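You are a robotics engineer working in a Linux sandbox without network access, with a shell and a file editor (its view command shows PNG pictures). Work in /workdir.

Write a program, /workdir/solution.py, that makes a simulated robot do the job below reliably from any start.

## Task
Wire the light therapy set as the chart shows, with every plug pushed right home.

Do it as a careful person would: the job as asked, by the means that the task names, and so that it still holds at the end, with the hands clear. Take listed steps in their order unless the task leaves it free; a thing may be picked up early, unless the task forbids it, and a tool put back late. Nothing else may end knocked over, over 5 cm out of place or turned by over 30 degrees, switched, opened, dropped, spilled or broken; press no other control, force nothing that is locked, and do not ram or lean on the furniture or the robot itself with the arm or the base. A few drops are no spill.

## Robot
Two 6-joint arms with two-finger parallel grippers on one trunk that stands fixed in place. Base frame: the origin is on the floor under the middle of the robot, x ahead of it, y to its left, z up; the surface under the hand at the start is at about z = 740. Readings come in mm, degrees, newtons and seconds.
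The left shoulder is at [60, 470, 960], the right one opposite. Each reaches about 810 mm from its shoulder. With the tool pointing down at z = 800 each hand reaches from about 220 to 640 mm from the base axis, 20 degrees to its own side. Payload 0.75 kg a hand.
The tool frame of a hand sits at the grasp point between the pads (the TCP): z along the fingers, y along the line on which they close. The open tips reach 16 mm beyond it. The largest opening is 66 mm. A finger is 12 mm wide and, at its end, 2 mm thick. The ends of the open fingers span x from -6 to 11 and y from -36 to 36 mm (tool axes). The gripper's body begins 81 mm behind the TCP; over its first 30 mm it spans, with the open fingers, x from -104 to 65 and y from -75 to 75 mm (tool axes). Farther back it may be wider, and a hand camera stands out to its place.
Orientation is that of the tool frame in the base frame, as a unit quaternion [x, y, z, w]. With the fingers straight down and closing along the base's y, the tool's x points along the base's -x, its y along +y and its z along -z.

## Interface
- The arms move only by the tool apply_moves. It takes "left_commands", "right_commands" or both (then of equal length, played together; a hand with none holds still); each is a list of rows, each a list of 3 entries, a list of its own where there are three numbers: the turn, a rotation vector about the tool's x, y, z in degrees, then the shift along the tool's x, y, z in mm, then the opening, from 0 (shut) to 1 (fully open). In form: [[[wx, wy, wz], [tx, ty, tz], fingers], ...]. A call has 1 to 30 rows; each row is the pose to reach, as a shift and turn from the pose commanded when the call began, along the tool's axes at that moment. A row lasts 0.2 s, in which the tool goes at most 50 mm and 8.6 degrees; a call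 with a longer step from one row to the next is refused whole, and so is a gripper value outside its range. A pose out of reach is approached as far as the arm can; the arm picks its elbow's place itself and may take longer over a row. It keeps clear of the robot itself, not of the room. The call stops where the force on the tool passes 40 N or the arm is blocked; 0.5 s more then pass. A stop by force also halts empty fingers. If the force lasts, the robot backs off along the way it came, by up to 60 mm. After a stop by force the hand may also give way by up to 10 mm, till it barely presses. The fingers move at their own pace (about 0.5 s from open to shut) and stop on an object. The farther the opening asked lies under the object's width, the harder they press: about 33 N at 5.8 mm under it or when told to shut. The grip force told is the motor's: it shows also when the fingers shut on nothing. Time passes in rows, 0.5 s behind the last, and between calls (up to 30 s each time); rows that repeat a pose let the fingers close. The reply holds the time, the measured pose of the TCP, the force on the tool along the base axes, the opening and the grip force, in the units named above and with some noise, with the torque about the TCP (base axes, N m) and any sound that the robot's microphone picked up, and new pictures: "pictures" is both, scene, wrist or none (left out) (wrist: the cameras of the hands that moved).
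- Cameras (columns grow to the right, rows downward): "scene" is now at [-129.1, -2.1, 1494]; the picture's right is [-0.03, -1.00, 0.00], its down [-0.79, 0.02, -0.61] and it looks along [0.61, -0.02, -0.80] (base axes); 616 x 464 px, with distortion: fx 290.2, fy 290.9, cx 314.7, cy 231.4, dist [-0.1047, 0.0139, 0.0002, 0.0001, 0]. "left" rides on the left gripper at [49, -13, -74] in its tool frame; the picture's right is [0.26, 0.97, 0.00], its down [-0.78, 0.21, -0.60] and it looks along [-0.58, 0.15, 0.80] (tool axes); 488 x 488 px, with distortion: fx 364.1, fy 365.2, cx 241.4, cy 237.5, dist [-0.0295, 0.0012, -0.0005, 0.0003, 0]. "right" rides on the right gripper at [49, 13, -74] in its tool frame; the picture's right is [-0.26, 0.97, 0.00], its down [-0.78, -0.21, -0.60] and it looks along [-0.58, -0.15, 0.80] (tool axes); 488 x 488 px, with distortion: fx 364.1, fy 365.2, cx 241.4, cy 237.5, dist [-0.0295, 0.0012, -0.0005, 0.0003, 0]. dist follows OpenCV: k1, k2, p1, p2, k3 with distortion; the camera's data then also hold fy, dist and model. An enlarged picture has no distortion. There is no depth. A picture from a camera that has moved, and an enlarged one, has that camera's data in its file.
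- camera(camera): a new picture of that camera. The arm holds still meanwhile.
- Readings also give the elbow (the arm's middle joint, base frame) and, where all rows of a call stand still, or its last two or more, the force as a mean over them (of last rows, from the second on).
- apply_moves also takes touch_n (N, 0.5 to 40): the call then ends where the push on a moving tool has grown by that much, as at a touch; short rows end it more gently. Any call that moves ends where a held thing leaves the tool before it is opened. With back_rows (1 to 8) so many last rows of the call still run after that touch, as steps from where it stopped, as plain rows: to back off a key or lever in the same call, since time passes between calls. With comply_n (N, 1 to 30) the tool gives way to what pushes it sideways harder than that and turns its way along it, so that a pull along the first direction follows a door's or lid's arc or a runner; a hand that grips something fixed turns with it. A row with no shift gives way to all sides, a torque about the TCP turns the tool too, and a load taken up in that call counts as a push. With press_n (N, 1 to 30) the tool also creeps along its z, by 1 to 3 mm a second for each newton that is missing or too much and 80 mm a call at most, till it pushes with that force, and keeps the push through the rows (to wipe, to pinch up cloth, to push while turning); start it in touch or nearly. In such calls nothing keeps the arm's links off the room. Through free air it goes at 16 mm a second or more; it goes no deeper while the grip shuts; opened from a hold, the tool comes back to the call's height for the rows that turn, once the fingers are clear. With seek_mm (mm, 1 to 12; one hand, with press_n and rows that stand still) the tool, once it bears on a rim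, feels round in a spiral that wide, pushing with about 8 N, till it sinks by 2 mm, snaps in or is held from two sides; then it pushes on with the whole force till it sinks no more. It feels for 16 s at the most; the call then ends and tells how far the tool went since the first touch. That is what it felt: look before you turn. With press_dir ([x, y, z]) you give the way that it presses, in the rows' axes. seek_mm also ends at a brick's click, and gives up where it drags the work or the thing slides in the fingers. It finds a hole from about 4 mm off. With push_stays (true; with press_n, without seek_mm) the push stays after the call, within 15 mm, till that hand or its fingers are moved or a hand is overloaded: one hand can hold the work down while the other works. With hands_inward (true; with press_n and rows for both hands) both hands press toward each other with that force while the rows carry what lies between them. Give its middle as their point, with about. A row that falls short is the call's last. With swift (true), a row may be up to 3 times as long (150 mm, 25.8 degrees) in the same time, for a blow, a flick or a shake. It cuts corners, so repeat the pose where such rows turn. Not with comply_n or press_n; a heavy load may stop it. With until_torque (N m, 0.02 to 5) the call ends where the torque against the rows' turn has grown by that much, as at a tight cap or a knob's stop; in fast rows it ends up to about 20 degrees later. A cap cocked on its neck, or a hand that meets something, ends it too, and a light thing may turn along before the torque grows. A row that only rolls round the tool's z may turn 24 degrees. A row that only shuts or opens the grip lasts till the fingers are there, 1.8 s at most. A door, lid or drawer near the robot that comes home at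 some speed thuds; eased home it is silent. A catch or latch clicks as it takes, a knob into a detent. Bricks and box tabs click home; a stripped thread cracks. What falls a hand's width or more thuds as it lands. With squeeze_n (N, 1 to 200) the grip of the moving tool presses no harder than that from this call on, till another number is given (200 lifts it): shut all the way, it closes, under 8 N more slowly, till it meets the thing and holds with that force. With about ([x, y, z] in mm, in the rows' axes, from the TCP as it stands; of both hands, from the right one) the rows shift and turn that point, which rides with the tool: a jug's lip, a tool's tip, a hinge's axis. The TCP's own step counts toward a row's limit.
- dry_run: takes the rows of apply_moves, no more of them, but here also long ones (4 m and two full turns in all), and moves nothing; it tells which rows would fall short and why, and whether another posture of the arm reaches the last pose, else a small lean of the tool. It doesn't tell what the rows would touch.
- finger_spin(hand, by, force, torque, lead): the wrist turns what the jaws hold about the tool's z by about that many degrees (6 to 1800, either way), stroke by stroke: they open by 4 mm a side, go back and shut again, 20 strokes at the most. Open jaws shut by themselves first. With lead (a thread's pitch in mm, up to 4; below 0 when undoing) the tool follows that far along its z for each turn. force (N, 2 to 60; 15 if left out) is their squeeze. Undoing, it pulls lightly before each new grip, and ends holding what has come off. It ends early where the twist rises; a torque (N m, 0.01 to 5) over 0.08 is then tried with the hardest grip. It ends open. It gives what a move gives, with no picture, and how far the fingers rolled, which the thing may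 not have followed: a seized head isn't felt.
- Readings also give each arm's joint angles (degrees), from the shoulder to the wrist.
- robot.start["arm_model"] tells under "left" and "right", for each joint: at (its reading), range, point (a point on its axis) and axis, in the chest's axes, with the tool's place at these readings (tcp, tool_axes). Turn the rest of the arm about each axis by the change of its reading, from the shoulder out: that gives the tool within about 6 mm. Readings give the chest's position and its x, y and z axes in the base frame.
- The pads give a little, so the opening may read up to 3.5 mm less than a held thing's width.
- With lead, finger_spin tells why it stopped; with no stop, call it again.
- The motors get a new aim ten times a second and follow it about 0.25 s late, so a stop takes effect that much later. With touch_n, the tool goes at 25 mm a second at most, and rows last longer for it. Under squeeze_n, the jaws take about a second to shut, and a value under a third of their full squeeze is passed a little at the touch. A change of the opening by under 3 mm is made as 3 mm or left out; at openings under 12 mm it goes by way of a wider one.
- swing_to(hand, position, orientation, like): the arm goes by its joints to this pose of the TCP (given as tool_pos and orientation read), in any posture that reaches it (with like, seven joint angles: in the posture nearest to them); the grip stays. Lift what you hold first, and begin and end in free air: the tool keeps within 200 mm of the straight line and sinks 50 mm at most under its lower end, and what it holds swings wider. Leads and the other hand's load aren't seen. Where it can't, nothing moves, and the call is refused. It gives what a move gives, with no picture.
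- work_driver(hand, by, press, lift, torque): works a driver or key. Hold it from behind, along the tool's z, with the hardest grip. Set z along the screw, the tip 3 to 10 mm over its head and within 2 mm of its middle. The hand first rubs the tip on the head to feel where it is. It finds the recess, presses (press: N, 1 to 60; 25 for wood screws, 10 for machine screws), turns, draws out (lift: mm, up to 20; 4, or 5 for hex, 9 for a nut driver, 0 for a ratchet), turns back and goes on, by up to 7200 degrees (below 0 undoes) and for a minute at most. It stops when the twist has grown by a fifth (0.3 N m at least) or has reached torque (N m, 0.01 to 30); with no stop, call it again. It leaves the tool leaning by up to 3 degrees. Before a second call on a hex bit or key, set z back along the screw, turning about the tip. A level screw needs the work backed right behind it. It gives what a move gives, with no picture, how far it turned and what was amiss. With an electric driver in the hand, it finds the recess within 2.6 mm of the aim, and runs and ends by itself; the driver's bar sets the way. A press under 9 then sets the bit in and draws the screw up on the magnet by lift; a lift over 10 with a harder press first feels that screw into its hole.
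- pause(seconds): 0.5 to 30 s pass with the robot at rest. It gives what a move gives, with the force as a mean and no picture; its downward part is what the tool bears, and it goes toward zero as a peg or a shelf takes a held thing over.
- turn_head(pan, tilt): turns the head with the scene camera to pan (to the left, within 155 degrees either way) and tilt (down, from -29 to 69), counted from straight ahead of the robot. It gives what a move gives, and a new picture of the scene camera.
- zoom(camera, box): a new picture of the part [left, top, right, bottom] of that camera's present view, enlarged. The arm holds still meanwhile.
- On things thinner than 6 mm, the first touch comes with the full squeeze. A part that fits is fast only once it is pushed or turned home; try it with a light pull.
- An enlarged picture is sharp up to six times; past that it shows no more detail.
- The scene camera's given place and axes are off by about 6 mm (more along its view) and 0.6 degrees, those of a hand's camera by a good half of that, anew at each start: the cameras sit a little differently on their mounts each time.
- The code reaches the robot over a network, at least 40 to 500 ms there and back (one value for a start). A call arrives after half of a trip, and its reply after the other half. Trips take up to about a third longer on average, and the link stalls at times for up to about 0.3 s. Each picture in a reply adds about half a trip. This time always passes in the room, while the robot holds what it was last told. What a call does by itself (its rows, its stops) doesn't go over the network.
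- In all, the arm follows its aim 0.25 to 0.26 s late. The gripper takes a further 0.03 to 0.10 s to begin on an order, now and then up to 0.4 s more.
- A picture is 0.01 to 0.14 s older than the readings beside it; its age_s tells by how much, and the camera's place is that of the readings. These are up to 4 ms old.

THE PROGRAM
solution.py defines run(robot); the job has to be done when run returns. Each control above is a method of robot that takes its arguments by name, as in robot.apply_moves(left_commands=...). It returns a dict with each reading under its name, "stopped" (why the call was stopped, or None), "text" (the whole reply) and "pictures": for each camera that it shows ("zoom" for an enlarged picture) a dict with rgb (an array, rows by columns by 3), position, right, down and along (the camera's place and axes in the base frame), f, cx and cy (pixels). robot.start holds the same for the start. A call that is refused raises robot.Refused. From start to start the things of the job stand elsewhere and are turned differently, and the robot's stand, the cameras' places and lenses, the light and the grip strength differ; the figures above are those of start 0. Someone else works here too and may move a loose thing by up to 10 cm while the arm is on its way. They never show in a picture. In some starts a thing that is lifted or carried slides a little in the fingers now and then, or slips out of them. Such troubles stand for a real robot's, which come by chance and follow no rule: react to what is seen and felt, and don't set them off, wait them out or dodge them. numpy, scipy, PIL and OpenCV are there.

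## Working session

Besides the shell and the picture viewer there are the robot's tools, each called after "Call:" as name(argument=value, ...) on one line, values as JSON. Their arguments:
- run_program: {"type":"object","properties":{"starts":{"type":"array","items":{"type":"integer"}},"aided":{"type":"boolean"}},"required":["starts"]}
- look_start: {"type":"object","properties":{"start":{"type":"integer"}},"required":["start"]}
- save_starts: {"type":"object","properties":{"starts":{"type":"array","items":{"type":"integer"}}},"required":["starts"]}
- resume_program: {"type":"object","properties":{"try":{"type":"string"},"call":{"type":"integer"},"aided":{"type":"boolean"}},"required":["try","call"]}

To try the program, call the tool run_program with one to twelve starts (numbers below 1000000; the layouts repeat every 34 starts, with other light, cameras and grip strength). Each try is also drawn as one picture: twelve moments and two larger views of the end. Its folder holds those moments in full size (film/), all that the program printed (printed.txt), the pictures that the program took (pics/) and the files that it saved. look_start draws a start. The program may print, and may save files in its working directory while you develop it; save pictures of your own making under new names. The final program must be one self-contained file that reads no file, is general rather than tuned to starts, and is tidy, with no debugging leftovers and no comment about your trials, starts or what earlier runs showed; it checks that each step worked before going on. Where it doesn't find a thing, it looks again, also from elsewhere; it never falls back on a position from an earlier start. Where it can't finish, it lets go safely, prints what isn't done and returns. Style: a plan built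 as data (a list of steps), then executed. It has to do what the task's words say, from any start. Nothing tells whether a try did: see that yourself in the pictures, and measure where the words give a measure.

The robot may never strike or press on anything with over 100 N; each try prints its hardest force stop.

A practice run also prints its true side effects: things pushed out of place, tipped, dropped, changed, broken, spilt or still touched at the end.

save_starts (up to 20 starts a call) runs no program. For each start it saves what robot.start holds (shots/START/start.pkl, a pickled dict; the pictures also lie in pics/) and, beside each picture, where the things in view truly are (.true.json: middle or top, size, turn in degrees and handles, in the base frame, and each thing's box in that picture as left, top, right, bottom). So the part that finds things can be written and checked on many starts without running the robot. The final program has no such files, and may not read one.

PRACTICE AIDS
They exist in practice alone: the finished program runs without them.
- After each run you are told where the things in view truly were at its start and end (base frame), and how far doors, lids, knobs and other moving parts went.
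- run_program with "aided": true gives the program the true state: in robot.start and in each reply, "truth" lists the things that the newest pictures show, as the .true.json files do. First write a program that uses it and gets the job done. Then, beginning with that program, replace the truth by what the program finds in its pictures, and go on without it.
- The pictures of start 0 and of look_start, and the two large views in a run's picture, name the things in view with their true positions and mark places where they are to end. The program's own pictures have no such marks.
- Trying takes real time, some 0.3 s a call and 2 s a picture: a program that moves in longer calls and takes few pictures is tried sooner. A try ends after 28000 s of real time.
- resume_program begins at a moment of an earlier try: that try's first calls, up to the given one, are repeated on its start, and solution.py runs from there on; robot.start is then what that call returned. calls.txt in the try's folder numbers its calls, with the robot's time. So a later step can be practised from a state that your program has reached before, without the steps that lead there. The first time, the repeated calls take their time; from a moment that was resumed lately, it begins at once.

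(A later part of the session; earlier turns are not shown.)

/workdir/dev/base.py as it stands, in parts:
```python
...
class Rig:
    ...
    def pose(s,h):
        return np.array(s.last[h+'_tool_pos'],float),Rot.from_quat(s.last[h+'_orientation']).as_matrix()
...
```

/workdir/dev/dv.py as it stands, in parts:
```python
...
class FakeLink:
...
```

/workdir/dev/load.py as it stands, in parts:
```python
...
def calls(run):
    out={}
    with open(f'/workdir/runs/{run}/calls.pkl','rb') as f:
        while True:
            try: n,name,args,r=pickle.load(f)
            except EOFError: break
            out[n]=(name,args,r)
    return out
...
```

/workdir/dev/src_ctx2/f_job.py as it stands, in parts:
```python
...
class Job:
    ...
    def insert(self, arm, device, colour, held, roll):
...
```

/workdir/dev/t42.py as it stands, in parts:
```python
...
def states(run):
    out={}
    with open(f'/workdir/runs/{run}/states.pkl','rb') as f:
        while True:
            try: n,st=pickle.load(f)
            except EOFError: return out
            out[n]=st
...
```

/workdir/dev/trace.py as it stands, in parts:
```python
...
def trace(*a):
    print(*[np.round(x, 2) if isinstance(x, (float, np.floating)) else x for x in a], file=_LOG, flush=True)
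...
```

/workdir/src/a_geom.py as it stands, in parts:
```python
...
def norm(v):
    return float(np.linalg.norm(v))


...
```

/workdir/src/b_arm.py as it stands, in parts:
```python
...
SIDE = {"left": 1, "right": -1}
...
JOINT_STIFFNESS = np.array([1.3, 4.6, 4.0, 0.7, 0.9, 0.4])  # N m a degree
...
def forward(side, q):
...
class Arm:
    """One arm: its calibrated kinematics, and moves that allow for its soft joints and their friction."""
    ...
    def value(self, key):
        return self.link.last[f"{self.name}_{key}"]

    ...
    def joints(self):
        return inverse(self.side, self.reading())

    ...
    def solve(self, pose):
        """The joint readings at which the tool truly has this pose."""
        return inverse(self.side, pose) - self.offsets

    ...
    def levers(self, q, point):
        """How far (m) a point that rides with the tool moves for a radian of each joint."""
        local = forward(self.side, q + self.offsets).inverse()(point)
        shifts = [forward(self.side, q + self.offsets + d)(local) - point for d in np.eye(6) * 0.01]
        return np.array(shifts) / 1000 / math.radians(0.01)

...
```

```bash
cd /workdir && cat src/b_arm.py src/j_run.py && cat dev/t68.py
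```

```text
# ---------------------------------------------------------------- arms

SIDE = {"left": 1, "right": -1}
UPPER_ARM, FOREARM, HAND = np.array([60.0, 0.0, 300.0]), 300.0, 200.0
FULL_OPENING, FULL_SQUEEZE = 66.0, 200
JOINT_STIFFNESS = np.array([1.3, 4.6, 4.0, 0.7, 0.9, 0.4])  # N m a degree
JOINT_SAG = np.array([0, 2.9, 1.8, 6.0, 2.0, 0])  # degrees for each metre of the hand's lever
JOINT_FRICTION = np.array([0.3, 0, 0.45, 0.17, 0.17, 0.3])  # degrees by which a moving joint trails its aim
LOAD_FRICTION = np.array([0, 1.5, 0, 0, 0, 0])  # the same, for each metre of the hand's lever
FINGER = np.array([(-6, 0, 16), (6, 0, 16), (-6, 2, 16), (6, 2, 16),
                   (-23, 6, -55), (23, 6, -55), (-6, 20, -55), (22, 30, -55)], float)
PALM = np.array([(x, y, z) for x in np.linspace(-104, 65, 8) for y in np.linspace(-75, 75, 7) for z in (-81, -111)]
                + [(68, y, -62) for y in (-35, 35)])
DECK_EDGE = np.array([157.0, 0.0, 823.0])  # the robot keeps these balls (middle, radius) round its hand off its own deck
HAND_BALLS = np.array([(0, 35, -78, 63), (0, -35, -78, 63), (68, 0, -78, 19), (-26, 0, -30, 81), (-16, 0, -183, 78)], float)


def fingers(opening):
    """The corners of the finger on the tool's +y side, and of the other."""
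    return [(FINGER + [0, opening / 2, 0]) * [1, side, 1] for side in (1, -1)]


def shoulder(side):
    return np.array([60.0, 470.0 * side, 960.0])


def forward(side, q):
    R = turn([0, 0, -side * q[0]]) @ turn([0, q[1], 0])
    p = shoulder(side) + R @ UPPER_ARM
    R = R @ turn([0, q[2], 0])
    p = p + R[:, 2] * FOREARM
    R = R @ turn([0, 0, -side * q[3]]) @ turn([0, q[4], 0])
    return Pose(R @ turn([0, 0, -side * q[5]]), p + R[:, 2] * HAND)


def inverse(side, pose):
    """Joint angles for a tool pose, with the elbow up and the wrist bent down."""
    w = pose.p - pose.R[:, 2] * HAND - shoulder(side)
    upper, crank = norm(UPPER_ARM), math.atan2(UPPER_ARM[0], UPPER_ARM[2])
    bend = math.acos(np.clip((w @ w - upper ** 2 - FOREARM ** 2) / (2 * upper * FOREARM), -1, 1))
    lean = math.atan2(math.hypot(w[0], w[1]), w[2])
    lean -= math.atan2(FOREARM * math.sin(bend), upper + FOREARM * math.cos(bend))
    arm = np.array([-side * heading(w), math.degrees(lean - crank), math.degrees(bend + crank)])
    M = (turn([0, 0, heading(w)]) @ turn([0, arm[1] + arm[2], 0])).T @ pose.R
    wrist = np.array([-side * heading(M[:, 2]), math.degrees(math.acos(np.clip(M[2, 2], -1, 1))),
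                      -side * heading([-M[2, 0], M[2, 1]])])
    return np.r_[arm, wrist]


class Setback(Exception):
    """A step went wrong; it may be tried again."""


class Link:
    """The robot, with its latest readings and what it has heard."""

    def __init__(self, robot):
        self.robot, self.last, self.snaps = robot, robot.start, 0

    def call(self, name, **arguments):
        try:
            reply = getattr(self.robot, name)(**arguments)
        except self.robot.Refused as refusal:
            raise Setback(f"{name} was refused: {refusal}") from refusal
        record(name, arguments, reply)
        if "left_tool_pos" in reply:
            self.last = reply
        self.snaps += sum("snap" in line for line in reply["text"].splitlines() if line.startswith("heard"))
        return reply


class Arm:
    """One arm: its calibrated kinematics, and moves that allow for its soft joints and their friction."""

    def __init__(self, link, name):
        self.link, self.name, self.side = link, name, SIDE[name]
        self.offsets, self.mount = np.zeros(6), np.zeros(6)
        self.bias, self.friction = np.zeros(6), JOINT_FRICTION.copy()
        self.aim, self.aim_known, self.opening = self.joints(), False, FULL_OPENING
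        self.wide = View(link.last["pictures"][name])
        self.lens = self.reading().inverse() * self.wide.camera

    def value(self, key):
        return self.link.last[f"{self.name}_{key}"]

    def reading(self):
        return Pose(Rotation.from_quat(self.value("orientation")).as_matrix(), self.value("tool_pos"))

    def joints(self):
        return inverse(self.side, self.reading())

    def pose(self):
        """Where the tool truly is."""
        return forward(self.side, self.joints() + self.offsets)

    def solve(self, pose):
        """The joint readings at which the tool truly has this pose."""
        return inverse(self.side, pose) - self.offsets

    def strain(self, pose):
        """How awkward a pose is: 0 for an easy one, infinite where the arm can't work in it."""
        q = self.solve(pose)
        x, _, z = np.maximum(forward(self.side, q)(HAND_BALLS[:, :3]) - DECK_EDGE, 0).T
        deck = (np.hypot(x, z) - HAND_BALLS[:, 3]).min()
        room = np.array([67 - q[1], q[2] - 22, 150 - abs(q[3]), q[4] - 11, 122 - q[4], 170 - abs(q[5]), deck - 12])
        return math.inf if room.min() < 0 else float(np.sum((np.maximum(18 - room, 0) / 9) ** 2))

    def look(self, points=None, least=150):
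        """A picture from the hand's camera, enlarged round some points if they are given."""
        if points is None:
            picture = self.link.call("camera", camera=self.name)["pictures"][self.name]
        else:
            self.wide.camera = self.pose() * Pose.small(self.mount) * self.lens
            picture = self.link.call("zoom", camera=self.name, box=self.wide.box_round(points, least))["pictures"]["zoom"]
        return self.view(picture)

    def view(self, picture):
        view = View(picture)
        view.joints = inverse(self.side, view.camera * self.lens.inverse())
        view.tool = forward(self.side, view.joints + self.offsets)
        view.camera = view.tool * Pose.small(self.mount) * self.lens
        return view

    def hide_fingers(self, view, both=True):
        """Mark what the fingers cover; the one on the camera's side always counts."""
        near, far = fingers(self.value("width") + (1.5 if self.opening == 0 else 0))[::-self.side]
        for finger in (near, far) if both else (near,):
            view.hide(view.tool(finger))
        return view

    def send(self, aims, **options):
        """Play joint aims as rows, with rows put in between where a step is too long."""
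        poses, rows = [forward(self.side, self.aim)], []
        for q in aims:
            start, goal = poses[-1], forward(self.side, q)
            count = steps_between(start, goal, 45, 8)
            poses += [start.toward(goal, k / count) for k in range(1, count + 1)]
        for first in range(0, len(poses) - 1, 30):
            steps = [(poses[first].inverse() * pose).vector() for pose in poses[first + 1:first + 31]]
            rows = [[step[3:].tolist(), step[:3].tolist(), self.opening / FULL_OPENING] for step in steps]
            self.check(self.link.call("apply_moves", **{f"{self.name}_commands": rows}, **options))
        self.aim = aims[-1]

    def check(self, reply):
        """A move that was stopped or fell short leaves the arm's aim about where the arm is."""
        if reply["stopped"] or "out of reach" in reply["text"]:
            self.aim, self.aim_known = self.joints(), False
            raise Setback(f"the {self.name} arm did not get where it was sent")

    def levers(self, q, point):
        """How far (m) a point that rides with the tool moves for a radian of each joint."""
        local = forward(self.side, q + self.offsets).inverse()(point)
        shifts = [forward(self.side, q + self.offsets + d)(local) - point for d in np.eye(6) * 0.01]
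        return np.array(shifts) / 1000 / math.radians(0.01)

    def follow(self, poses, push=None, learn=True):
        """Go through the poses, each joint's aim leading it by its sag and friction. Push is a force
        and the point at which it is to act. In free air, what is left of the miss corrects the leads."""
        q, aims, way = self.joints(), [], np.zeros(6)
        for pose in poses:
            goal, lever = self.solve(pose), self.levers(self.solve(pose), pose([0, 0, -100]))[:, 2]
            way = np.clip(way + (goal - q) / 0.08, -1, 1)
            aims.append(goal + JOINT_SAG * lever + self.bias + way * (self.friction + LOAD_FRICTION * abs(lever)))
            if push is not None:
                aims[-1] += self.levers(goal, push[1]) @ push[0] / JOINT_STIFFNESS
            q = goal
        self.send(aims + aims[-1:])
        trace("      leads", _N[0], self.name, int(learn and push is None), *q, *way, *lever, *(self.aim - self.joints()), *self.bias, *self.friction)
        if learn and push is None:
            miss = np.clip(q - self.joints(), -0.6, 0.6)
            self.bias += 0.25 * miss
            self.friction += 0.15 * miss * way

    def swing(self, pose):
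        """Go by the joints to a pose, after which the aim is known exactly."""
        aim = self.solve(pose)
        reading = forward(self.side, aim)
        self.check(self.link.call("swing_to", hand=self.name, position=reading.p.tolist(), like=list(self.value("joint angles")),
                                  orientation=Rotation.from_matrix(reading.R).as_quat().tolist()))
        self.aim, self.aim_known = aim, True

    def line(self, goal, step):
        """Poses along the straight line to a goal; the hand turns as evenly moving joints turn it."""
        start, q, end = self.pose(), self.joints(), self.solve(goal)
        count = max(steps_between(start, goal, step, 6), math.ceil(abs(end - q).max() / 8))
        return [Pose(forward(self.side, q + (end - q) * part + self.offsets).R, start.p + (goal.p - start.p) * part)
                for part in np.arange(1, count + 1) / count]

    def go(self, goal, step=30.0, **options):
        self.follow(self.line(goal, step), **options)

    def grip(self, opening, squeeze=FULL_SQUEEZE):
        self.opening = opening
        self.send([self.aim] * (3 if squeeze == FULL_SQUEEZE else 10), squeeze_n=squeeze)



# ---------------------------------------------------------------- the plan

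# The chart joins each socket of the controller to the device that takes the lead of its colour. The ends
# are listed in the order of work, with the plug of the coiled lead (near or far) that is taken for the first.
WIRING = [("black", "power pack", "controller", "far"), ("blue", "blue panel", "controller", "near"),
          ("yellow", "controller", "timer", "near"), ("red", "red panel", "controller", "near")]

# A step's action gives whether it is done; it is called till it is, so many rounds at the most.
Step = namedtuple("Step", "aim action arguments rounds vital")


def make_plan():
    sockets = [(name, colour, first) for colour, *names, first in WIRING for name in names]
    return ([Step("find the devices", Job.survey, (), 3, True), Step("calibrate the arms", Job.calibrate, (), 4, True)]
            + [Step(f"{colour} plug home in the {name}", Job.connect, (name, colour, first), 12, False)
               for name, colour, first in sockets]
            + [Step(f"{colour} plug home in the {name}", Job.confirm, (name, colour), 8, False)
               for name, colour, _ in sorted(sockets, key=lambda socket: socket[0])]
            + [Step("hands clear", Job.withdraw, (), 3, False)])


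def carry_out(job, step):
    for _ in range(step.rounds):
        trace("STEP", step.action.__name__, step.arguments, _N[0], job.link.last.get("clock"))
        dump(job, step)  # dev
        try:
            if step.action(job, *step.arguments):
                return True
        except Setback as setback:
            trace("SETBACK", setback)
            job.let_go()
    return False


def run(robot):
    job, plan = Job(robot), make_plan()
    done = {step.aim: False for step in plan}
    plan = resume(job, plan)  # dev
    for step in plan:
        done[step.aim] = carry_out(job, step)
        if step.vital and not done[step.aim]:
            done[plan[-1].aim] = carry_out(job, plan[-1])
            break
    undone = [aim for aim, reached in done.items() if not reached]
    print("Not done: " + "; ".join(undone) if undone else "All eight plugs are home.")
import sys,glob; sys.path.insert(0,'/workdir/dev')
from t42 import *
R=[]
for d in sorted(glob.glob('/workdir/runs/02[36]*')):
    run=d.split('/')[-1]; C=calls(run); S=states(run); link=FakeLink(int(run.split('start')[1])%34); A={n:Arm(link,n) for n in SIDE}
    for a,s in zip(A.values(),S[max(S)]['arms']): a.offsets=s['offsets']
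    since=99
    for l in open(d+'/trace.txt'):
        if l.startswith('STEP'): arg=re.findall(r"'([\w ]+)'",l)
        if l.startswith('shut'): since=0
        if l.startswith('      leads'):
            w=l.split(); n=int(w[1]); since+=1
            if since>3 or (run=='023_start63' and n>360): continue
            a=A[w[2]]; q=np.array(w[4:10],float); link.last=C[n][2]; P=forward(a.side,q+a.offsets)
            F=np.linalg.lstsq(a.levers(q,P.p)/JOINT_STIFFNESS[:,None],q-a.joints(),rcond=None)[0]
            R.append((norm(F[:2]),run,n,since,arg[:2],F,P.p-a.pose().p))
for s in (1,2,3): print(s,np.percentile([r[0] for r in R if r[3]==s],[10,50,90,97,100]))
for r in sorted(R,key=lambda r:-r[0])[:14]: print(round(r[0],1),*r[1:])
```

```bash
cd /workdir && sed -n 112,175p src/i_job.py && cat src/g_plan.py
```

```text
        for count in range(60):
            if self.snapped():
                break
            if push > 5 and count % 2 == 0 and (slid := self.watch()) > 2.5:
                behind, self.device.slid, most = behind + slid, self.device.slid + slid, max(push - 1, LIGHT_PUSH + 2)
            _, aside, above = start.inverse()(self.device.pose([0, *self.tip()[1:] / 2]))
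            self.device.pose = start.ahead(behind, aside, np.clip(above, -2, 2))
            depths.append(self.tip()[0])
            stalled = push >= most and len(depths) > 8 and depths[-1] < depths[-8] + 1
            if stalled or depths[-1] > self.pin + 10 or self.device.slid > MOST_SLIDE:
                break
            went = self.twist(min(push, most))
            push = np.clip(push + (1.0 if went < 0.4 else 0.5 if went < 1.1 else 0 if went < 4 else -0.5), LIGHT_PUSH, most)
        for more in SEATING if self.snapped() else ():
            self.twist(min(max(push, LIGHT_PUSH + 1.5) + more, most))


# ---------------------------------------------------------------- the job

HOME_GAP = 3.0  # a plug that seems to stand out by more than this isn't home
IN_HAND_VIEW = (4, 4, 2, 0.5, 0.5, 1.5)  # how far a device may lie from where a hand's camera expects it
SIDE_VIEWS = (0, -20, 20)  # the directions from which a socket is looked at, one after another
MOST_LIFTS = 3


class Job:
    def __init__(self, robot):
        self.link, self.bench = Link(robot), Bench()
        self.arms = [Arm(self.link, name) for name in SIDE]
        self.planner = Planner(self.arms, self.bench)
        self.scene, self.head_mount = None, Pose()  # the whole picture of the head's camera, and that camera's offset
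        self.carried = None  # for a plug in a hand: how it is held, and where it lay
        self.handled, self.snags, self.setbacks = set(), [], 0
        self.ferries = self.lifts = 0  # how often, for the plug in work, it was laid down and a cord was lifted off it

    # -- getting about

    def travel(self, arm, goal, step=35.0):
        """Go to a pose along the lowest arch that clears the devices."""
        line = arm.line(goal, step)
        ends = min(self.planner.clearance(pose, arm.opening) for pose in (arm.pose(), goal))
        for height in (0, 30, 60, 100, 150):
            rises = np.minimum(2.5 * np.sin(np.linspace(0, np.pi, len(line) + 1)[1:]), 1) * height
            poses = [pose.moved(UP * rise) for pose, rise in zip(line, rises)]
            if min(self.planner.clearance(pose, arm.opening) for pose in poses) >= min(20, ends - 1):
                break
        arm.follow(poses)

    def park(self, arm):
        rest = Pose(p=[250, 380 * arm.side, 1050]) * hand_frame(0)
        if norm(arm.pose().p - rest.p) > 40:
            if arm.pose().p[2] < TABLE + 90:
                arm.go(arm.pose().moved([0, 0, 50]), learn=False)
            arm.opening = FULL_OPENING
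            self.travel(arm, rest, 42)
        if not arm.aim_known:
            arm.swing(rest)

    def withdraw(self):
        for arm in self.arms:
            self.park(arm)
        return True

    # -- looking


# ---------------------------------------------------------------- choosing grips

GRIP_BACK = 17.0  # from the front of a plug's body to where the fingers hold it
PICK_OPENING, HOVER = 21.0, 65.0
PITCHES, ROLLS = range(5, 41, 5), range(-32, 33, 8)
TWIST = 16.0  # how far a plug is rolled to either side while it is pushed
CORD_REACH = 390.0

Way = namedtuple("Way", "effort arm pitch roll")


def tips_under(pitch, depth):
    """The tool at a pitch, with the lowest edge of its fingertips so deep under the origin."""
    tilt = math.radians(pitch)
    return hand_frame(pitch).ahead(0, 0, -16 - (6 * abs(math.sin(tilt)) - depth) / math.cos(tilt))


def plug_grip(pitch):
    """The tool in the frame of a lying plug, with the fingertips just clear of what it lies on."""
    return tips_under(pitch, PLUG_RADIUS - 0.7).moved([-GRIP_BACK, 0, 0])


def cord_grip(pitch):
    """The tool in the frame of a lying cord, with the fingertips brushing what it lies on."""
    return tips_under(pitch, CORD_RADIUS + 0.8)


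def facing(point, yaw, pitch, roll, distance):
    """The tool pose that has a point in the middle of its camera's picture."""
    return (Pose.level(point, yaw) * hand_frame(pitch, roll)).ahead(*(np.array([0.62, 0, -0.78]) * distance - [49, 0, -74]))


class Planner:
    """Weighs poses of the hands for the arms' reach and for the room round them."""

    def __init__(self, arms, bench):
        self.arms, self.bench = arms, bench

    def clearance(self, tool, opening):
        """The hand's distance from the nearest device, or its body's from the board."""
        points = tool(np.vstack([PALM, *fingers(opening), *[(f[:4] + f[4:]) / 2 for f in fingers(opening)]]))
        return min(self.bench.room(points), points[:len(PALM), 2].min() - BOARD_TOP)

    def effort(self, arm, tools, opening=PICK_OPENING):
        """How awkward the worst of these poses is; infinite if one of them can't be taken."""
        strain = max(arm.strain(tool) for tool in tools)
        if strain == math.inf:
            return strain
        room = min(self.clearance(tool, opening) for tool in tools)
        return math.inf if room < 3 else strain + (max(10 - room, 0) / 4) ** 2

    def pick_effort(self, arm, tool):
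        return self.effort(arm, [tool, tool.ahead(0, 0, -HOVER), tool.moved([0, 0, 50])])

    def insert_effort(self, arm, socket, colour, grip, roll):
        home = rolled(socket, roll)
        tools = [home.ahead(-PIN_LENGTH[colour] - 45) * grip, (home * grip).ahead(0, 0, -45)]
        tools += [rolled(home.ahead(3), twist) * grip for twist in (-0.7 * TWIST, 0.7 * TWIST)]
        return self.effort(arm, tools) + (roll / 25) ** 2

    def vantage(self, arms, point, yaw, pitches, distance):
        """The arm and pose from which a hand's camera most easily faces a point."""
        stances = [(arm, facing(point, yaw - swing * arm.side, pitch, 0, distance))
                   for pitch in pitches for swing in (0, 15, -15, 30, 45) for arm in arms]
        efforts = [max(self.effort(arm, [tool], FULL_OPENING), 1) for arm, tool in stances]
        if min(efforts) == math.inf:
            raise Setback("no hand's camera can be brought to face the place")
        return stances[int(np.argmin(efforts))]

    def ways_in(self, socket, colour):
        """The ways of holding a plug with which it can be put into a socket, easiest first."""
        ways = []
        for arm, pitch in itertools.product(self.arms, PITCHES):
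            effort, roll = min((self.insert_effort(arm, socket, colour, plug_grip(pitch), roll), roll) for roll in ROLLS)
            if effort < math.inf:
                ways.append(Way(effort + ((pitch - 22) / 15) ** 2, arm, pitch, roll))
        return sorted(ways, key=lambda way: way.effort)

    def best_way(self, plug, ways):
        """The easiest of these ways once taking up the plug is counted in."""
        return min((way._replace(effort=way.effort + self.pick_effort(way.arm, plug * plug_grip(way.pitch))) for way in ways),
                   key=lambda way: way.effort)

    def ferry(self, colour, plugs, ways):
        """The arm, plug, pitch and spot for laying a plug where one of the ways can take it, or None."""
        takes = [(self.pick_effort(arm, plug * plug_grip(pitch)) + ((pitch - 20) / 30) ** 2, arm, plug, pitch)
                 for arm in self.arms for plug in plugs for pitch in range(-30, 51, 10)]
        takes = sorted((take for take in takes if take[0] < math.inf), key=lambda take: take[0])[:8]
        if not takes:
            return None
        anchors = [device.socket(colour).p for device in self.bench.devices.values() if colour in device.entered]
        least, best = math.inf, None
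        for cost, place in sorted(self.bench.free_spots(colour), key=lambda pair: pair[0]):
            if cost + ways[0].effort > least or any(norm(place.p - anchor) > CORD_REACH for anchor in anchors):
                continue
            cost += max(self.best_way(place.turned(yaw), ways[:3]).effort for yaw in (-20, 20))
            for effort, arm, plug, pitch in takes:
                total = cost + effort + norm(place.p - plug.p) / 100 + abs(wrap(place.yaw - plug.yaw)) / 60
                if total < least and (total := total + self.pick_effort(arm, place * plug_grip(pitch))) < least:
                    least, best = total, (arm, plug, pitch, place)
        return best

    def holds_to_draw(self, colour, plug, socket):
        """Holds (cost, cord pose, shift) for drawing a lead into the open: by the cord behind a
        plug that can't be taken or, failing that, by the cord nearest to the table's edge."""
        for view in self.bench.views:
            for cord, doubt in spot_cords(view, colour, (400, 0), (155, 500), 1.5):
                yield 10 * doubt + 12 + abs(cord.p[0] - 265) / 10, cord, np.array([max(490 - cord.p[0], 60), 0, 0])
                if plug:
                    x, y, _ = plug.inverse()(cord.p)
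                    askew = abs(math.sin(math.radians(cord.yaw - plug.yaw)))
                    end = plug([-60, 0, 0]) + [0, np.clip(socket.p[1] - plug.p[1], -40, 40), 0]
                    shift = np.array([np.clip(end[0], 310, 420), end[1], plug.p[2]]) - plug.p
                    yield 10 * doubt + abs(x + 70) / 25 + abs(y) / 10 + 3 * askew, cord, shift

    def holds_to_uncover(self, colour, plug, close_view):
        """Holds for lifting a cord off another lead's plug: beside the plug, to be laid
        down sideways and toward the cord's own sockets, so that it slackens."""
        sockets = np.mean([device.socket(colour).p for device in self.bench.devices.values() if colour in device.sockets], axis=0)
        for view in [close_view] + self.bench.views:
            for cord, doubt in spot_cords(view, colour, plug.p, (90, 90), 1.0):
                x, y, _ = plug.inverse()(cord.p)
                under_fingers = cord([(along, aside, 0) for along in range(-10, 11, 2) for aside in range(-14, 15, 2)])
                clutter = max(share_of(other, view, under_fingers) for other in PIN_LENGTH if other not in (colour, "black"))
                inward, across = unit((sockets - cord.p) * [1, 1, 0]), cord.R[:, 1]
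                if clutter < 0.05 and abs(y) > 16:
                    shift = math.copysign(65, across @ inward) * across + 25 * inward
                    yield 10 * doubt + 100 * clutter + math.hypot(x + 15, y) / 12, cord, shift

    def haul(self, colour, holds):
        """The arm, cord pose, pitch and shift for the easiest of these holds."""
        options = []
        for cost, cord, shift in sorted(holds, key=lambda hold: hold[0])[:12]:
            for arm, yaw, pitch, part in itertools.product(self.arms, (0, 180), (0, 20, -20), (1, 0.75, 0.5)):
                tool = cord.turned(yaw) * cord_grip(pitch)
                effort = self.pick_effort(arm, tool) + self.effort(arm, [tool.moved(shift * part + 30 * UP)])
                options.append((cost + effort + abs(pitch) / 20 + 8 * (1 - part), arm, cord.turned(yaw), pitch, shift * part))
        cost, *best = min(options, key=lambda option: option[0], default=(math.inf,))
        if cost == math.inf:
            raise Setback(f"the {colour} cord can't be got hold of")
        return best
```

```bash
cd /workdir && cat src/e_things.py src/f_bench.py; cat dev/resume.py
```

```text
# ---------------------------------------------------------------- the things on the table

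TABLE, BOARD_TOP = 740.0, 749.0
SOCKET_HEIGHT, DISC_RADIUS, PLUG_RADIUS, CORD_RADIUS = 30.0, 10.6, 7.5, 2.0
PIN_LENGTH = {"black": 10.0, "blue": 30.0, "yellow": 14.0, "red": 30.0}
HOLE_RADIUS = {"black": 3.15, "blue": 3.6, "yellow": 2.15, "red": 3.6}
ON_TABLE = (15, 15, 0.01, 0.01, 0.01, 10)  # how far a device may lie from a first guess
LIGHTER, DARKER, EITHER = (1, 1, 1), (-1, -1, -1), (0, 0, 0)
TO_WHITE = {"black": LIGHTER, "blue": (1, 0.6, 0), "yellow": (0, 0, 1), "red": (0, 1, 1), "purple": (1, 1.3, 0.4)}
TO_PLAIN = {"black": LIGHTER, "blue": (1, 0, -1), "yellow": (0, -1, 1), "red": (-1, 1, 0)}


def tint(image, colour):
    """How surely (0 to 1) each pixel has this colour."""
    r, g, b = np.moveaxis(image, -1, 0)
    ramps = {
        "red": lambda: [((r - np.maximum(g, b)) / (r + 20), 0.28, 0.45)],
        "blue": lambda: [((b - r) / (b + 20), 0.2, 0.4)],
        "yellow": lambda: [((np.minimum(r, g) - b) / (r + 20), 0.27, 0.4)],
        "purple": lambda: [((np.minimum(r + 10, b - 15) - g) / (b + 20), 0.05, 0.12)],
        "wooden": lambda: [(r / (b + 1), 1.12, 1.18)],
        "dark": lambda: [((r + g + b) / 3 + 3 * np.maximum(g - b - 4, 0), 135, 100)],
        "black": lambda: [(image.max(-1) + 1.5 * abs(r - b), 175, 130), ((2 * g + 50) / (r + b + 50), 1.11, 1.06)],
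    }[colour]()
    return np.prod([np.clip((x - no) / (yes - no), 0, 1) for x, no, yes in ramps], axis=0, dtype=np.float32)


def plug_model(colour):
    """Body and sleeve of a plug; its frame is at the body's front, with x along the pin."""
    return [(lathe([(0, 6.5), (-1, PLUG_RADIUS), (-27, PLUG_RADIUS), (-28, 6.7)], 16), TO_PLAIN[colour]),
            (lathe([(-28, 4.5), (-38, 3.0)], 24), TO_PLAIN[colour])]


def socket_model(colour):
    """The printed disc, the hole, and the bright rim round it."""
    return [(ring(0, DISC_RADIUS), TO_WHITE[colour]), (ring(0, HOLE_RADIUS[colour]), LIGHTER),
            (ring(0, HOLE_RADIUS[colour] + 0.8), np.negative(TO_WHITE[colour]))]


class Device:
    """A box with sockets; its frame is at the foot of its front face's middle, with x into it.
    The beacon is a colour and a point by which it is first picked out. It keeps the colours of
    the plugs whose pins have entered it and of those that are home, and how far pushes have slid it."""

    def __init__(self, name, size, sockets, marks, beacon, shade=DARKER, board=None):
        self.name, self.size, self.sockets, self.beacon = name, size, sockets, beacon
        self.blocks = [(0, size[0], 0, size[1] / 2, size[2])] + ([board] if board else [])
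        self.shapes = [(casing(*size), shade)] + marks
        self.pose, self.best_fit, self.entered, self.home, self.slid = None, 0.0, set(), set(), 0.0

    @property
    def model(self):
        """Its shapes, with what shows of its sockets and the bodies of the plugs that are home."""
        parts = {colour: socket_model(colour)[:1 if colour in self.entered else 3] for colour in self.sockets}
        parts.update({colour: plug_model(colour)[:1] for colour in self.home})
        return self.shapes + [(points + self.place(colour), change) for colour in parts for points, change in parts[colour]]

    def place(self, colour):
        return np.array([0, self.sockets[colour], SOCKET_HEIGHT])

    def socket(self, colour):
        return self.pose.ahead(*self.place(colour))

    def solids(self):
        """Blocks (front, back, middle, half width, top) that hold the device and the plugs that are home in it."""
        return self.blocks + [(-38, 0, self.sockets[colour], PLUG_RADIUS, SOCKET_HEIGHT + PLUG_RADIUS) for colour in self.home]

    def clearance(self, points):
        x, y, z = self.pose.inverse()(points).T
        return np.min([np.max([front - x, x - back, abs(y - middle) - half, z - top], axis=0)
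                       for front, back, middle, half, top in self.solids()], axis=0)

    def hide_in(self, view):
        """Mark what the device and its plugs cover."""
        for front, back, _, half, top in self.blocks:
            view.hide(self.pose(np.mgrid[front:back:8j, -half:half:12j, 0:top:8j].reshape(3, -1).T))
        for colour in self.home:
            view.hide(self.socket(colour)(lathe([(0, PLUG_RADIUS + 1), (-28, PLUG_RADIUS + 1), (-38, 4)], 12)))


def light_panel(colour):
    diodes = plate(49.4, (38.2, 64.5), (54.4, 140.5))
    return Device(f"{colour} panel", (85, 110, 60), {colour: 0}, [(diodes, TO_WHITE[colour])],
                  (colour, diodes.mean(0)), board=(38, 70, 0, 55, 146))


def therapy_set():
    band, display = plate(104.3, (0, 60.2), (0, 79.3)), plate(29.7, (0, 57.8), (0, 77.7))
    devices = [Device("controller", (120, 220, 85), {"black": 78, "blue": 26, "yellow": -26, "red": -78},
                      [(band, TO_WHITE["purple"])], ("purple", band.mean(0))),
               light_panel("blue"), light_panel("red"),
               Device("timer", (85, 90, 85), {"yellow": 0}, [(display, LIGHTER)], ("yellow", [0, 0, SOCKET_HEIGHT])),
               Device("power pack", (100, 90, 62), {"black": 0}, [], ("dark", [45, 0, 40]), shade=LIGHTER)]
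    return {device.name: device for device in devices}


def on_table(points):
    x, y = points[..., 0], points[..., 1]
    return (x > 225) & (x < 760) & (abs(y) < 640)


def find_device(views, device, others):
    """The best fit of a device round the patches of its beacon's colour, or None."""
    colour, point = device.beacon
    found = []
    for view in views:
        mask = cv2.morphologyEx((tint(view.image, colour) > 0.5).astype(np.uint8), cv2.MORPH_CLOSE, np.ones((3, 3)))
        size = max(round(view.scale() * (21 if colour == "dark" else 6.5)), 2)
        mask = cv2.morphologyEx(mask, cv2.MORPH_OPEN, np.ones((size, size)))
        _, _, stats, middles = cv2.connectedComponentsWithStats(mask)
        places = [view.on_level(middles[k + 1], TABLE + point[2]) for k in np.argsort(-stats[1:, cv2.CC_STAT_AREA])]
        places = [p for p in places if on_table(p) and all(other.clearance([p])[0] > 10 for other in others)]
        for place in places[:5]:
            for yaw in range(-48, 49, 16):
                pose = slide(view, device.model, Pose.level(place, yaw).ahead(*np.negative(point)), 16)
                found.append((Match(view, device.model, settle_on_table(view.camera, pose), ON_TABLE, (8, 5, 3)), view))
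    matches = [Match(view, device.model, match.pose, ON_TABLE, (3, 2, 2)) for match, view in
               sorted(found, key=lambda pair: -pair[0].support())[:4]]
    return max(matches, key=Match.support, default=None)


def track_device(views, device):
    """The best fit of a device near where it last stood."""
    guess = Pose.level([*device.pose.p[:2], TABLE], device.pose.yaw)
    return max((Match(view, device.model, settle_on_table(view.camera, slide(view, device.model, guess, 16)), ON_TABLE, (6, 4, 2, 2))
                for view in views), key=Match.support)


def settle_on_table(camera, pose):
    """The level pose on the table that looks the same from this camera."""
    return Pose.level(camera.p + (pose.p - camera.p) * (TABLE - camera.p[2]) / (pose.p[2] - camera.p[2]), pose.yaw)


# Zones (from x, to x, from |y|, to |y|, weight) in which a lead's colour counts for or against a find.
PLUG_PATTERN = [(-13, 13, 0, 6, 0.75), (-28, -16, 0, 2.2, 0.25), (-13, 13, 10.5, 15, -0.7), (18, 25, 0, 7, -0.3),
                (-28, -20, 6, 11, -0.2)]
CORD_PATTERN = [(-9, 9, 0, 1.6, 1.0), (-9, 9, 4.5, 14, -2.0)]


def spot(view, colour, pattern, middle, extent, z, cell):
    """The level poses at which a pattern fits the patches of one colour, with their scores, best first."""
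    points, pixels = view.level_grid(middle, extent, z, cell)
    chart = tint(view.sample(pixels, cv2.GaussianBlur(view.image, (0, 0), 0.7)), colour) * view.open_at(pixels)
    steps = np.arange(-round(30 / cell), round(30 / cell) + 1) * cell
    window, yaws, scores = np.dstack(np.meshgrid(steps, steps, indexing="ij")), np.arange(0, 360, 10), []
    for yaw in yaws:
        x, y = np.moveaxis(window @ turn([0, 0, yaw])[:2, :2], -1, 0)
        zones = [((x > back) & (x < front) & (abs(y) >= near) & (abs(y) < far), weight)
                 for back, front, near, far, weight in pattern]
        scores.append(cv2.filter2D(chart, -1, sum(zone * weight / zone.sum() for zone, weight in zones).astype(np.float32)))
    best, way, found = np.max(scores, axis=0) * on_table(points), np.argmax(scores, axis=0), []
    while best.max() > 0.5 and len(found) < 40:
        i, j = np.unravel_index(best.argmax(), best.shape)
        found.append((float(best[i, j]), Pose.level(points[i, j], yaws[way[i, j]])))
        cv2.circle(best, (int(j), int(i)), int(14 / cell), 0, -1)
    return found


def share_of(colour, view, points):
    """How much of a patch of points has this colour."""
    return float(tint(view.sample(view.project(points)[None]), colour).mean())


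def grounded(view, pose, radius):
    """A round thing seen at this pose, set on the board or on the table, with the doubt as to which it lies on."""
    beside = [(x, side * (radius + y), -radius) for x in (-8, 0, 8) for y in (6, 11) for side in (1, -1)]
    on_board = share_of("wooden", view, pose(beside))
    level = (BOARD_TOP if on_board > 0.5 else TABLE) + radius
    return Pose(pose.R, view.on_level(view.project(pose.p), level)), min(on_board, 1 - on_board)


def spot_plugs(view, colour, middle, extent, cell):
    found = spot(view, colour, PLUG_PATTERN, middle, extent, BOARD_TOP + PLUG_RADIUS, cell)
    return [(score, grounded(view, pose, PLUG_RADIUS)[0].ahead(14)) for score, pose in found[:6]]


def spot_cords(view, colour, middle, extent, cell):
    return [grounded(view, pose, CORD_RADIUS) for _, pose in spot(view, colour, CORD_PATTERN, middle, extent, BOARD_TOP, cell)]


def cord_across(view, colour, plug):
    """The colour of another lead's cord that lies across a plug where the fingers would take it, or None."""
    top = plug([(x, y, PLUG_RADIUS + 1) for x in range(-27, -5) for y in (-3, 0, 3)])
    share, other = max((share_of(other, view, top), other) for other in PIN_LENGTH if other != colour)
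    return other if share > 0.12 else None


def match_plug(view, colour, pose, sigma, reach):
    """Fit a plug near a pose, trying its facets in several positions."""
    model = plug_model(colour)
    start = slide(view, model, pose, reach, solid=True)
    rough = Match(view, model, start, sigma, (14, 10, 6, 4), solid=True, prior=pose)
    return max((Match(view, model, rolled(rough.pose, roll), sigma, (4, 3, 2, 2), solid=True, prior=rolled(pose, roll))
                for roll in (-7.5, 0, 7.5)), key=lambda match: match.share(0))


class Bench:
    """The devices on the table, and the latest pictures of it."""

    def __init__(self):
        self.devices, self.views = therapy_set(), []

    def room(self, points):
        """How near these points come to a device or to a plug that is home."""
        return min((device.clearance(points).min() for device in self.devices.values() if device.pose), default=math.inf)

    def masked(self, view):
        for device in self.devices.values():
            device.hide_in(view)
        return view

    def locate(self, views):
        """Bring the devices' places up to date; gives the names of those that aren't seen."""
        placed = []
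        for device in self.devices.values():
            matches = [track_device(views, device)] if device.pose else []
            if not matches or matches[0].share() < 0.8 * device.best_fit:
                matches += filter(None, [find_device(views, device, placed)])
            match = max(matches, key=Match.support, default=None)
            trace("survey", device.name, len(matches), match and (match.pose.p, round(match.pose.yaw, 1), round(match.share(), 2)))
            if match and match.share() > 0.38:
                device.pose, device.best_fit = match.pose, max(match.share(), 0.9 * device.best_fit)
                placed.append(device)
        return [name for name, device in self.devices.items() if device not in placed]

    def loose_plugs(self, colour):
        """The plugs of one colour that the pictures show lying about, with their scores, surest first."""
        found = []
        for view in self.views:
            for score, pose in spot_plugs(view, colour, (470, 0), (250, 620), 1.5):
                if self.room([pose.ahead(-14, 0, -5).p]) > -5:
                    match = Match(view, plug_model(colour), pose, (3, 3, 0.1, 0.1, 0.1, 8), (3, 2, 2), solid=True)
                    found.append((score + 0.3 * match.share(0), match.pose))
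        plugs = []
        for score, pose in sorted(found, key=lambda pair: -pair[0]):
            if score > 0.75 and all(norm(pose([-14, 0, 0]) - other([-14, 0, 0])) > 13 for _, other in plugs):
                trace("  candidate", colour, score, pose.p, pose.yaw)
                plugs.append((score, pose))
        return [(score, pose) for score, pose in plugs[:2] if score > plugs[0][0] - 0.2]

    def free_spots(self, colour):
        """Places and headings at which a plug can be laid on flat, bare ground, with their clutter."""
        grid = np.dstack([*np.meshgrid(np.arange(230, 560, 2.0), np.arange(-400, 400, 2.0), indexing="ij"),
                          np.full((165, 400), BOARD_TOP)])
        image = np.zeros(grid.shape, np.float32)
        for view in reversed(self.views):
            pixels = view.project(grid)
            image[view.open_at(pixels)] = view.sample(pixels)[view.open_at(pixels)]
        clutter = np.max([tint(image, "dark" if shade == "black" else shade) * (0.5 if shade == colour else 1)
                          for shade in PIN_LENGTH], axis=0)
        wood = tint(image, "wooden")
        patch = np.array([(x, y, 0) for x in range(-44, int(PIN_LENGTH[colour]) + 8, 2) for y in range(-20, 21, 2)])
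        for x, y, yaw in itertools.product(range(300, 500, 15), range(-240, 241, 20), range(-90, 91, 30)):
            points = Pose.level([x, y, BOARD_TOP], yaw)(patch)
            i, j = np.clip(np.round((points[:, :2] - grid[0, 0, :2]) / 2).astype(int), 0, [164, 399]).T
            on_board = wood[i, j].mean()
            cost = 60 * clutter[i, j].mean() + 15 * min(on_board, 1 - on_board)
            if cost < 6 and self.room(points[::7]) > 15:
                yield cost, Pose.level([x, y, (BOARD_TOP if on_board > 0.5 else TABLE) + PLUG_RADIUS], yaw)
"""python3 dev/resume.py run call 'python expr for plan' [extra.py]: builds solution.py to go on from a dumped state."""
import sys,pickle,subprocess,numpy as np
run,N,expr=sys.argv[1],int(sys.argv[2]),sys.argv[3]
with open(f'/workdir/runs/{run}/states.pkl','rb') as f:
    while True:
        n,st=pickle.load(f)
        if n==N: break
def plain(x):
    if isinstance(x,np.ndarray): return x.tolist()
    if isinstance(x,dict): return {k:plain(v) for k,v in x.items()}
    if isinstance(x,(list,tuple)): return [plain(v) for v in x]
    if isinstance(x,np.generic): return x.item()
    return x
open('/workdir/dev/_state.py','w').write(f'''
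STATE={plain(st)!r}
_run=run
def run(robot):
    robot.start["pictures"]={{k:robot.camera(camera=k)["pictures"][k] for k in SIDE}}
    if "left_tool_pos" not in robot.start: robot.start.update({{k:v for k,v in robot.pause(seconds=0.5).items() if k!="pictures"}})
    _run(robot)
def resume(job, plan):
    for arm,st in zip(job.arms,STATE["arms"]):
        for k,v in st.items(): setattr(arm,k,np.array(v) if isinstance(v,list) else v)
    for n,(p,e,h) in STATE["devices"].items():
        d=job.bench.devices[n]; d.pose,d.entered,d.home=Pose(*p),e,h
    job.handled=STATE["handled"]; job.head_mount=Pose(*STATE["head"])
    return {expr}
''')
subprocess.run(['sh','/workdir/dev/build.sh','dev/_state.py',*sys.argv[4:]])
```

```bash
cd /workdir && cp -r src dev/src_026 && cat > dev/t69.py <<'E'
import sys,glob; sys.path.insert(0,'/workdir/dev')
from t42 import *
R=[]
for d in sorted(glob.glob('/workdir/runs/02[36]*')):
    run=d.split('/')[-1]; C=calls(run); S=states(run); link=FakeLink(int(run.split('start')[1])%34); A={n:Arm(link,n) for n in SIDE}
    for a,s in zip(A.values(),S[max(S)]['arms']): a.offsets=s['offsets']
    since=99
    for l in open(d+'/trace.txt'):
        if l.startswith('STEP'): arg=re.findall(r"'([\w ]+)'",l)
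        if l.startswith('shut'): since=0
        if l.startswith('      leads'):
            w=l.split(); n=int(w[1]); since+=1
            if since>3 or (run=='023_start63' and n>360): continue
            a=A[w[2]]; q=np.array(w[4:10],float); link.last=C[n][2]; P=forward(a.side,q+a.offsets)
            L=a.levers(q,P.p); G=L/JOINT_STIFFNESS[:,None]; dq=q-a.joints()
            F=np.linalg.lstsq(G,dq,rcond=None)[0]
            F2=np.linalg.solve(L.T@G,L.T@dq)
            R.append((norm(F[:2]),run,n,since,arg[:2],F.round(1),F2.round(1),(P.p-a.pose().p).round(1),dq.round(1),q[4].round(),np.round(a.value('wrist_force')), np.round(1/np.linalg.eigvalsh(L.T@G*17.45),2)))
for s in (1,2,3): print(s,np.percentile([r[0] for r in R if r[3]==s],[10,50,90,97,100]),np.percentile([norm(r[6][:2]) for r in R if r[3]==s],[10,50,90,97,100]))
for r in sorted(R,key=lambda r:-r[0])[:16]: print(round(r[0],1),*r[1:])
E
python3 dev/t69.py
```

```text
1 [ 0.24  0.9   2.14  2.73 10.27] [0.21 0.76 2.05 2.95 7.04]
2 [0.31 0.87 2.52 3.46 7.97] [ 0.3   1.    2.47  3.97 11.27]
3 [0.27 0.92 2.32 3.18 7.69] [0.28 1.05 2.37 3.33 7.94]
10.3 026_start43 107 1 ['controller', 'black'] [-8.   6.5  8.1] [-3.1  3.2  6.5] [0.9 0.7 2.5] [-0.4 -0.3 -0.2 -1.3  0.5  1.4] 24.0 [ 4. -1. -6.] [4.52 0.64 0.37]
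8.0 026_start93 345 2 ['red panel', 'red'] [-7.1 -3.7  3.3] [-7.6 -3.1  2.5] [-29.8 -19.6   2.2] [ 3.5 -0.3 -0.   1.  -0.6  0.3] 55.0 [ 3. 18.  0.] [1.75 0.45 0.23]
7.9 023_start59 410 2 ['red panel', 'red'] [-6.2 -4.9  3.1] [-6.3 -5.2  2.2] [-29.2 -21.8   3.8] [ 3.5 -0.3 -0.3  1.3 -0.6 -0. ] 60.0 [ 0. 18.  1.] [1.64 0.46 0.22]
7.7 023_start56 108 1 ['controller', 'black'] [-5.1  5.8  2. ] [-1.3  1.6  2.4] [0.1 0.  1.2] [ 0.  -0.2 -0.2 -1.6 -0.2  1.8] 20.0 [ 6. -5. -7.] [4.47 0.55 0.29]
7.7 026_start93 346 3 ['red panel', 'red'] [-6.5 -4.1  2.2] [-6.8 -4.1  0.5] [-28.8 -19.3   0.5] [ 3.4 -0.1 -0.1  0.8 -0.7  0.4] 51.0 [ 5. 12.  4.] [1.87 0.43 0.23]
7.4 023_start59 411 3 ['red panel', 'red'] [-5.3 -5.2 -0.2] [-6.  -4.6 -0.7] [-28.4 -18.2  -0.5] [ 3.3 -0.   0.1  0.9 -0.7 -0.2] 56.0 [6. 7. 4.] [1.74 0.44 0.22]
5.4 023_start54 422 2 ['controller', 'red'] [-2.2 -5.   0. ] [-1.  -3.9 -0.5] [  4.  -10.6  -4.1] [-0.8  0.2  0.2  0.4  1.1 -0.3] 36.0 [ 9. 17. -6.] [2.61 0.45 0.22]
5.3 026_start49 422 1 ['controller', 'red'] [-3.4 -4.1 10.6] [-4.4 -5.5 11.8] [ 3.7  5.7 21.3] [ 0.  -1.6 -0.4 -0.2 -0.1  0.2] 43.0 [ 15.  22. -14.] [2.69 0.32 0.15]
5.0 023_start60 261 3 ['controller', 'yellow'] [ 2.9  4.  -3. ] [ 1.7  2.2 -2. ] [ 0.1  0.9 -0.8] [-0.1  0.1  0.2  0.6 -0.8 -0.7] 26.0 [-8. -9.  4.] [3.14 0.33 0.19]
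5.0 026_start93 383 3 ['red panel', 'red'] [ 1.   4.8 -5.5] [-1.1  1.3 -4.7] [-9.4  1.5 -8.3] [ 0.8  0.2  1.1  0.  -1.1 -0.4] 52.0 [ -5. -13.   0.] [2.   0.39 0.19]
4.9 026_start93 382 2 ['red panel', 'red'] [-2.9 -3.9 -2.8] [-7.4 -8.5  0.1] [ -5.4 -12.1  -9.2] [-0.1 -0.   1.8  0.4  0.4  0.1] 39.0 [ 16.  26. -14.] [2.5  0.5  0.27]
4.6 023_start60 69 2 ['power pack', 'black'] [-4.   2.3  4.1] [-1.   1.1  3.8] [2.3 1.9 2.8] [-0.2 -0.2 -0.5 -1.2  0.6  1.1] 26.0 [ 8. -1. -3.] [3.21 0.53 0.36]
3.9 023_start60 300 2 ['timer', 'yellow'] [-3.6 -1.4  0.1] [-2.  -0.7  2.2] [-0.2 -0.3  0.9] [-0.1 -0.2 -0.1  1.  -0.1 -1.3] 30.0 [ 6.  5. -4.] [3.74 0.58 0.31]
3.7 023_start58 233 3 ['controller', 'blue'] [ 2.7 -2.5 -1.8] [ 2.7 -2.6 -3.2] [ 1.1  0.2 -2.1] [-0.1  0.3 -0.  -0.6 -0.3  0.3] 34.0 [-6.  8.  4.] [2.81 0.4  0.19]
3.6 026_start93 262 2 ['controller', 'yellow'] [-2.5 -2.6  3.7] [-3.4 -3.4  3.4] [-2.3  0.1  1.8] [ 0.3 -0.3  0.3 -0.6  0.3  0.5] 36.0 [ -6. -10.   2.] [2.68 0.36 0.19]
3.5 023_start57 174 3 ['blue panel', 'blue'] [-2.7  2.3  0.5] [-2.4  2.2  1.5] [-1.2  1.5 -0.3] [ 0.  -0.1  0.   0.6  0.5 -0.5] 42.0 [-7.  8.  4.] [2.42 0.38 0.18]
```

```bash
cd /workdir && cat >> dev/t69.py <<'E'
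print(np.percentile([norm(r[7][:2]) for r in R],[50,90,97,99]),len(R))
for r in sorted(R,key=lambda r:-norm(r[7]))[:22]: print(round(norm(r[7]),1),*r[1:5],r[6],r[7])
E
python3 dev/t69.py | tail -23
```

```text
[1.14 2.42 3.56 8.6 ] 732
36.6 023_start59 410 2 ['red panel', 'red'] [-6.3 -5.2  2.2] [-29.2 -21.8   3.8]
35.7 026_start93 345 2 ['red panel', 'red'] [-7.6 -3.1  2.5] [-29.8 -19.6   2.2]
34.7 026_start93 346 3 ['red panel', 'red'] [-6.8 -4.1  0.5] [-28.8 -19.3   0.5]
33.7 023_start59 411 3 ['red panel', 'red'] [-6.  -4.6 -0.7] [-28.4 -18.2  -0.5]
22.4 026_start49 422 1 ['controller', 'red'] [-4.4 -5.5 11.8] [ 3.7  5.7 21.3]
17.2 023_start58 451 1 ['controller', 'red'] [-1.7 -2.3  8.9] [ 5.3  4.4 15.8]
16.1 026_start93 382 2 ['red panel', 'red'] [-7.4 -8.5  0.1] [ -5.4 -12.1  -9.2]
12.6 026_start93 383 3 ['red panel', 'red'] [-1.1  1.3 -4.7] [-9.4  1.5 -8.3]
12.0 023_start54 422 2 ['controller', 'red'] [-1.  -3.9 -0.5] [  4.  -10.6  -4.1]
10.2 026_start51 454 2 ['controller', 'red'] [-1.4 -3.6 -0.6] [ 2.2 -9.1 -4. ]
7.9 023_start60 212 1 ['controller', 'blue'] [ 2.8 -2.6 -5.6] [ 0.1  1.7 -7.7]
6.8 023_start57 306 1 ['timer', 'yellow'] [ 0.5 -1.4  0.2] [ 4.3 -5.3 -0.3]
5.5 026_start43 468 2 ['controller', 'red'] [ 2.1 -3.4 -0.7] [-0.2 -4.7  2.9]
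5.3 023_start66 110 2 ['controller', 'black'] [ 0.8 -2.3  0.1] [-1.4 -4.6  2.2]
5.1 023_start65 107 2 ['controller', 'black'] [ 2.4 -2.4 -0.3] [ 2.1 -3.5  3.1]
4.8 026_start43 322 1 ['timer', 'yellow'] [0.6 1.1 1.1] [1.3 2.  4.2]
4.8 026_start93 305 1 ['timer', 'yellow'] [ 0.2 -0.1  2. ] [2.  1.1 4.2]
4.8 026_start93 407 3 ['red panel', 'red'] [ 2.9  1.7 -0. ] [3.4 2.  2.7]
4.7 026_start93 306 2 ['timer', 'yellow'] [ 2.9  1.2 -6.3] [-1.4  1.2 -4.3]
4.6 023_start65 389 3 ['red panel', 'red'] [ 1.6 -3.4 -1. ] [ 0.7 -4.   2.1]
4.6 026_start97 413 2 ['controller', 'red'] [-1.4 -2.5  0.6] [ 0.2 -4.3 -1.5]
4.6 023_start57 344 1 ['red panel', 'red'] [ 0.7  0.8 -4.1] [ 0.4 -1.1 -4.4]
```

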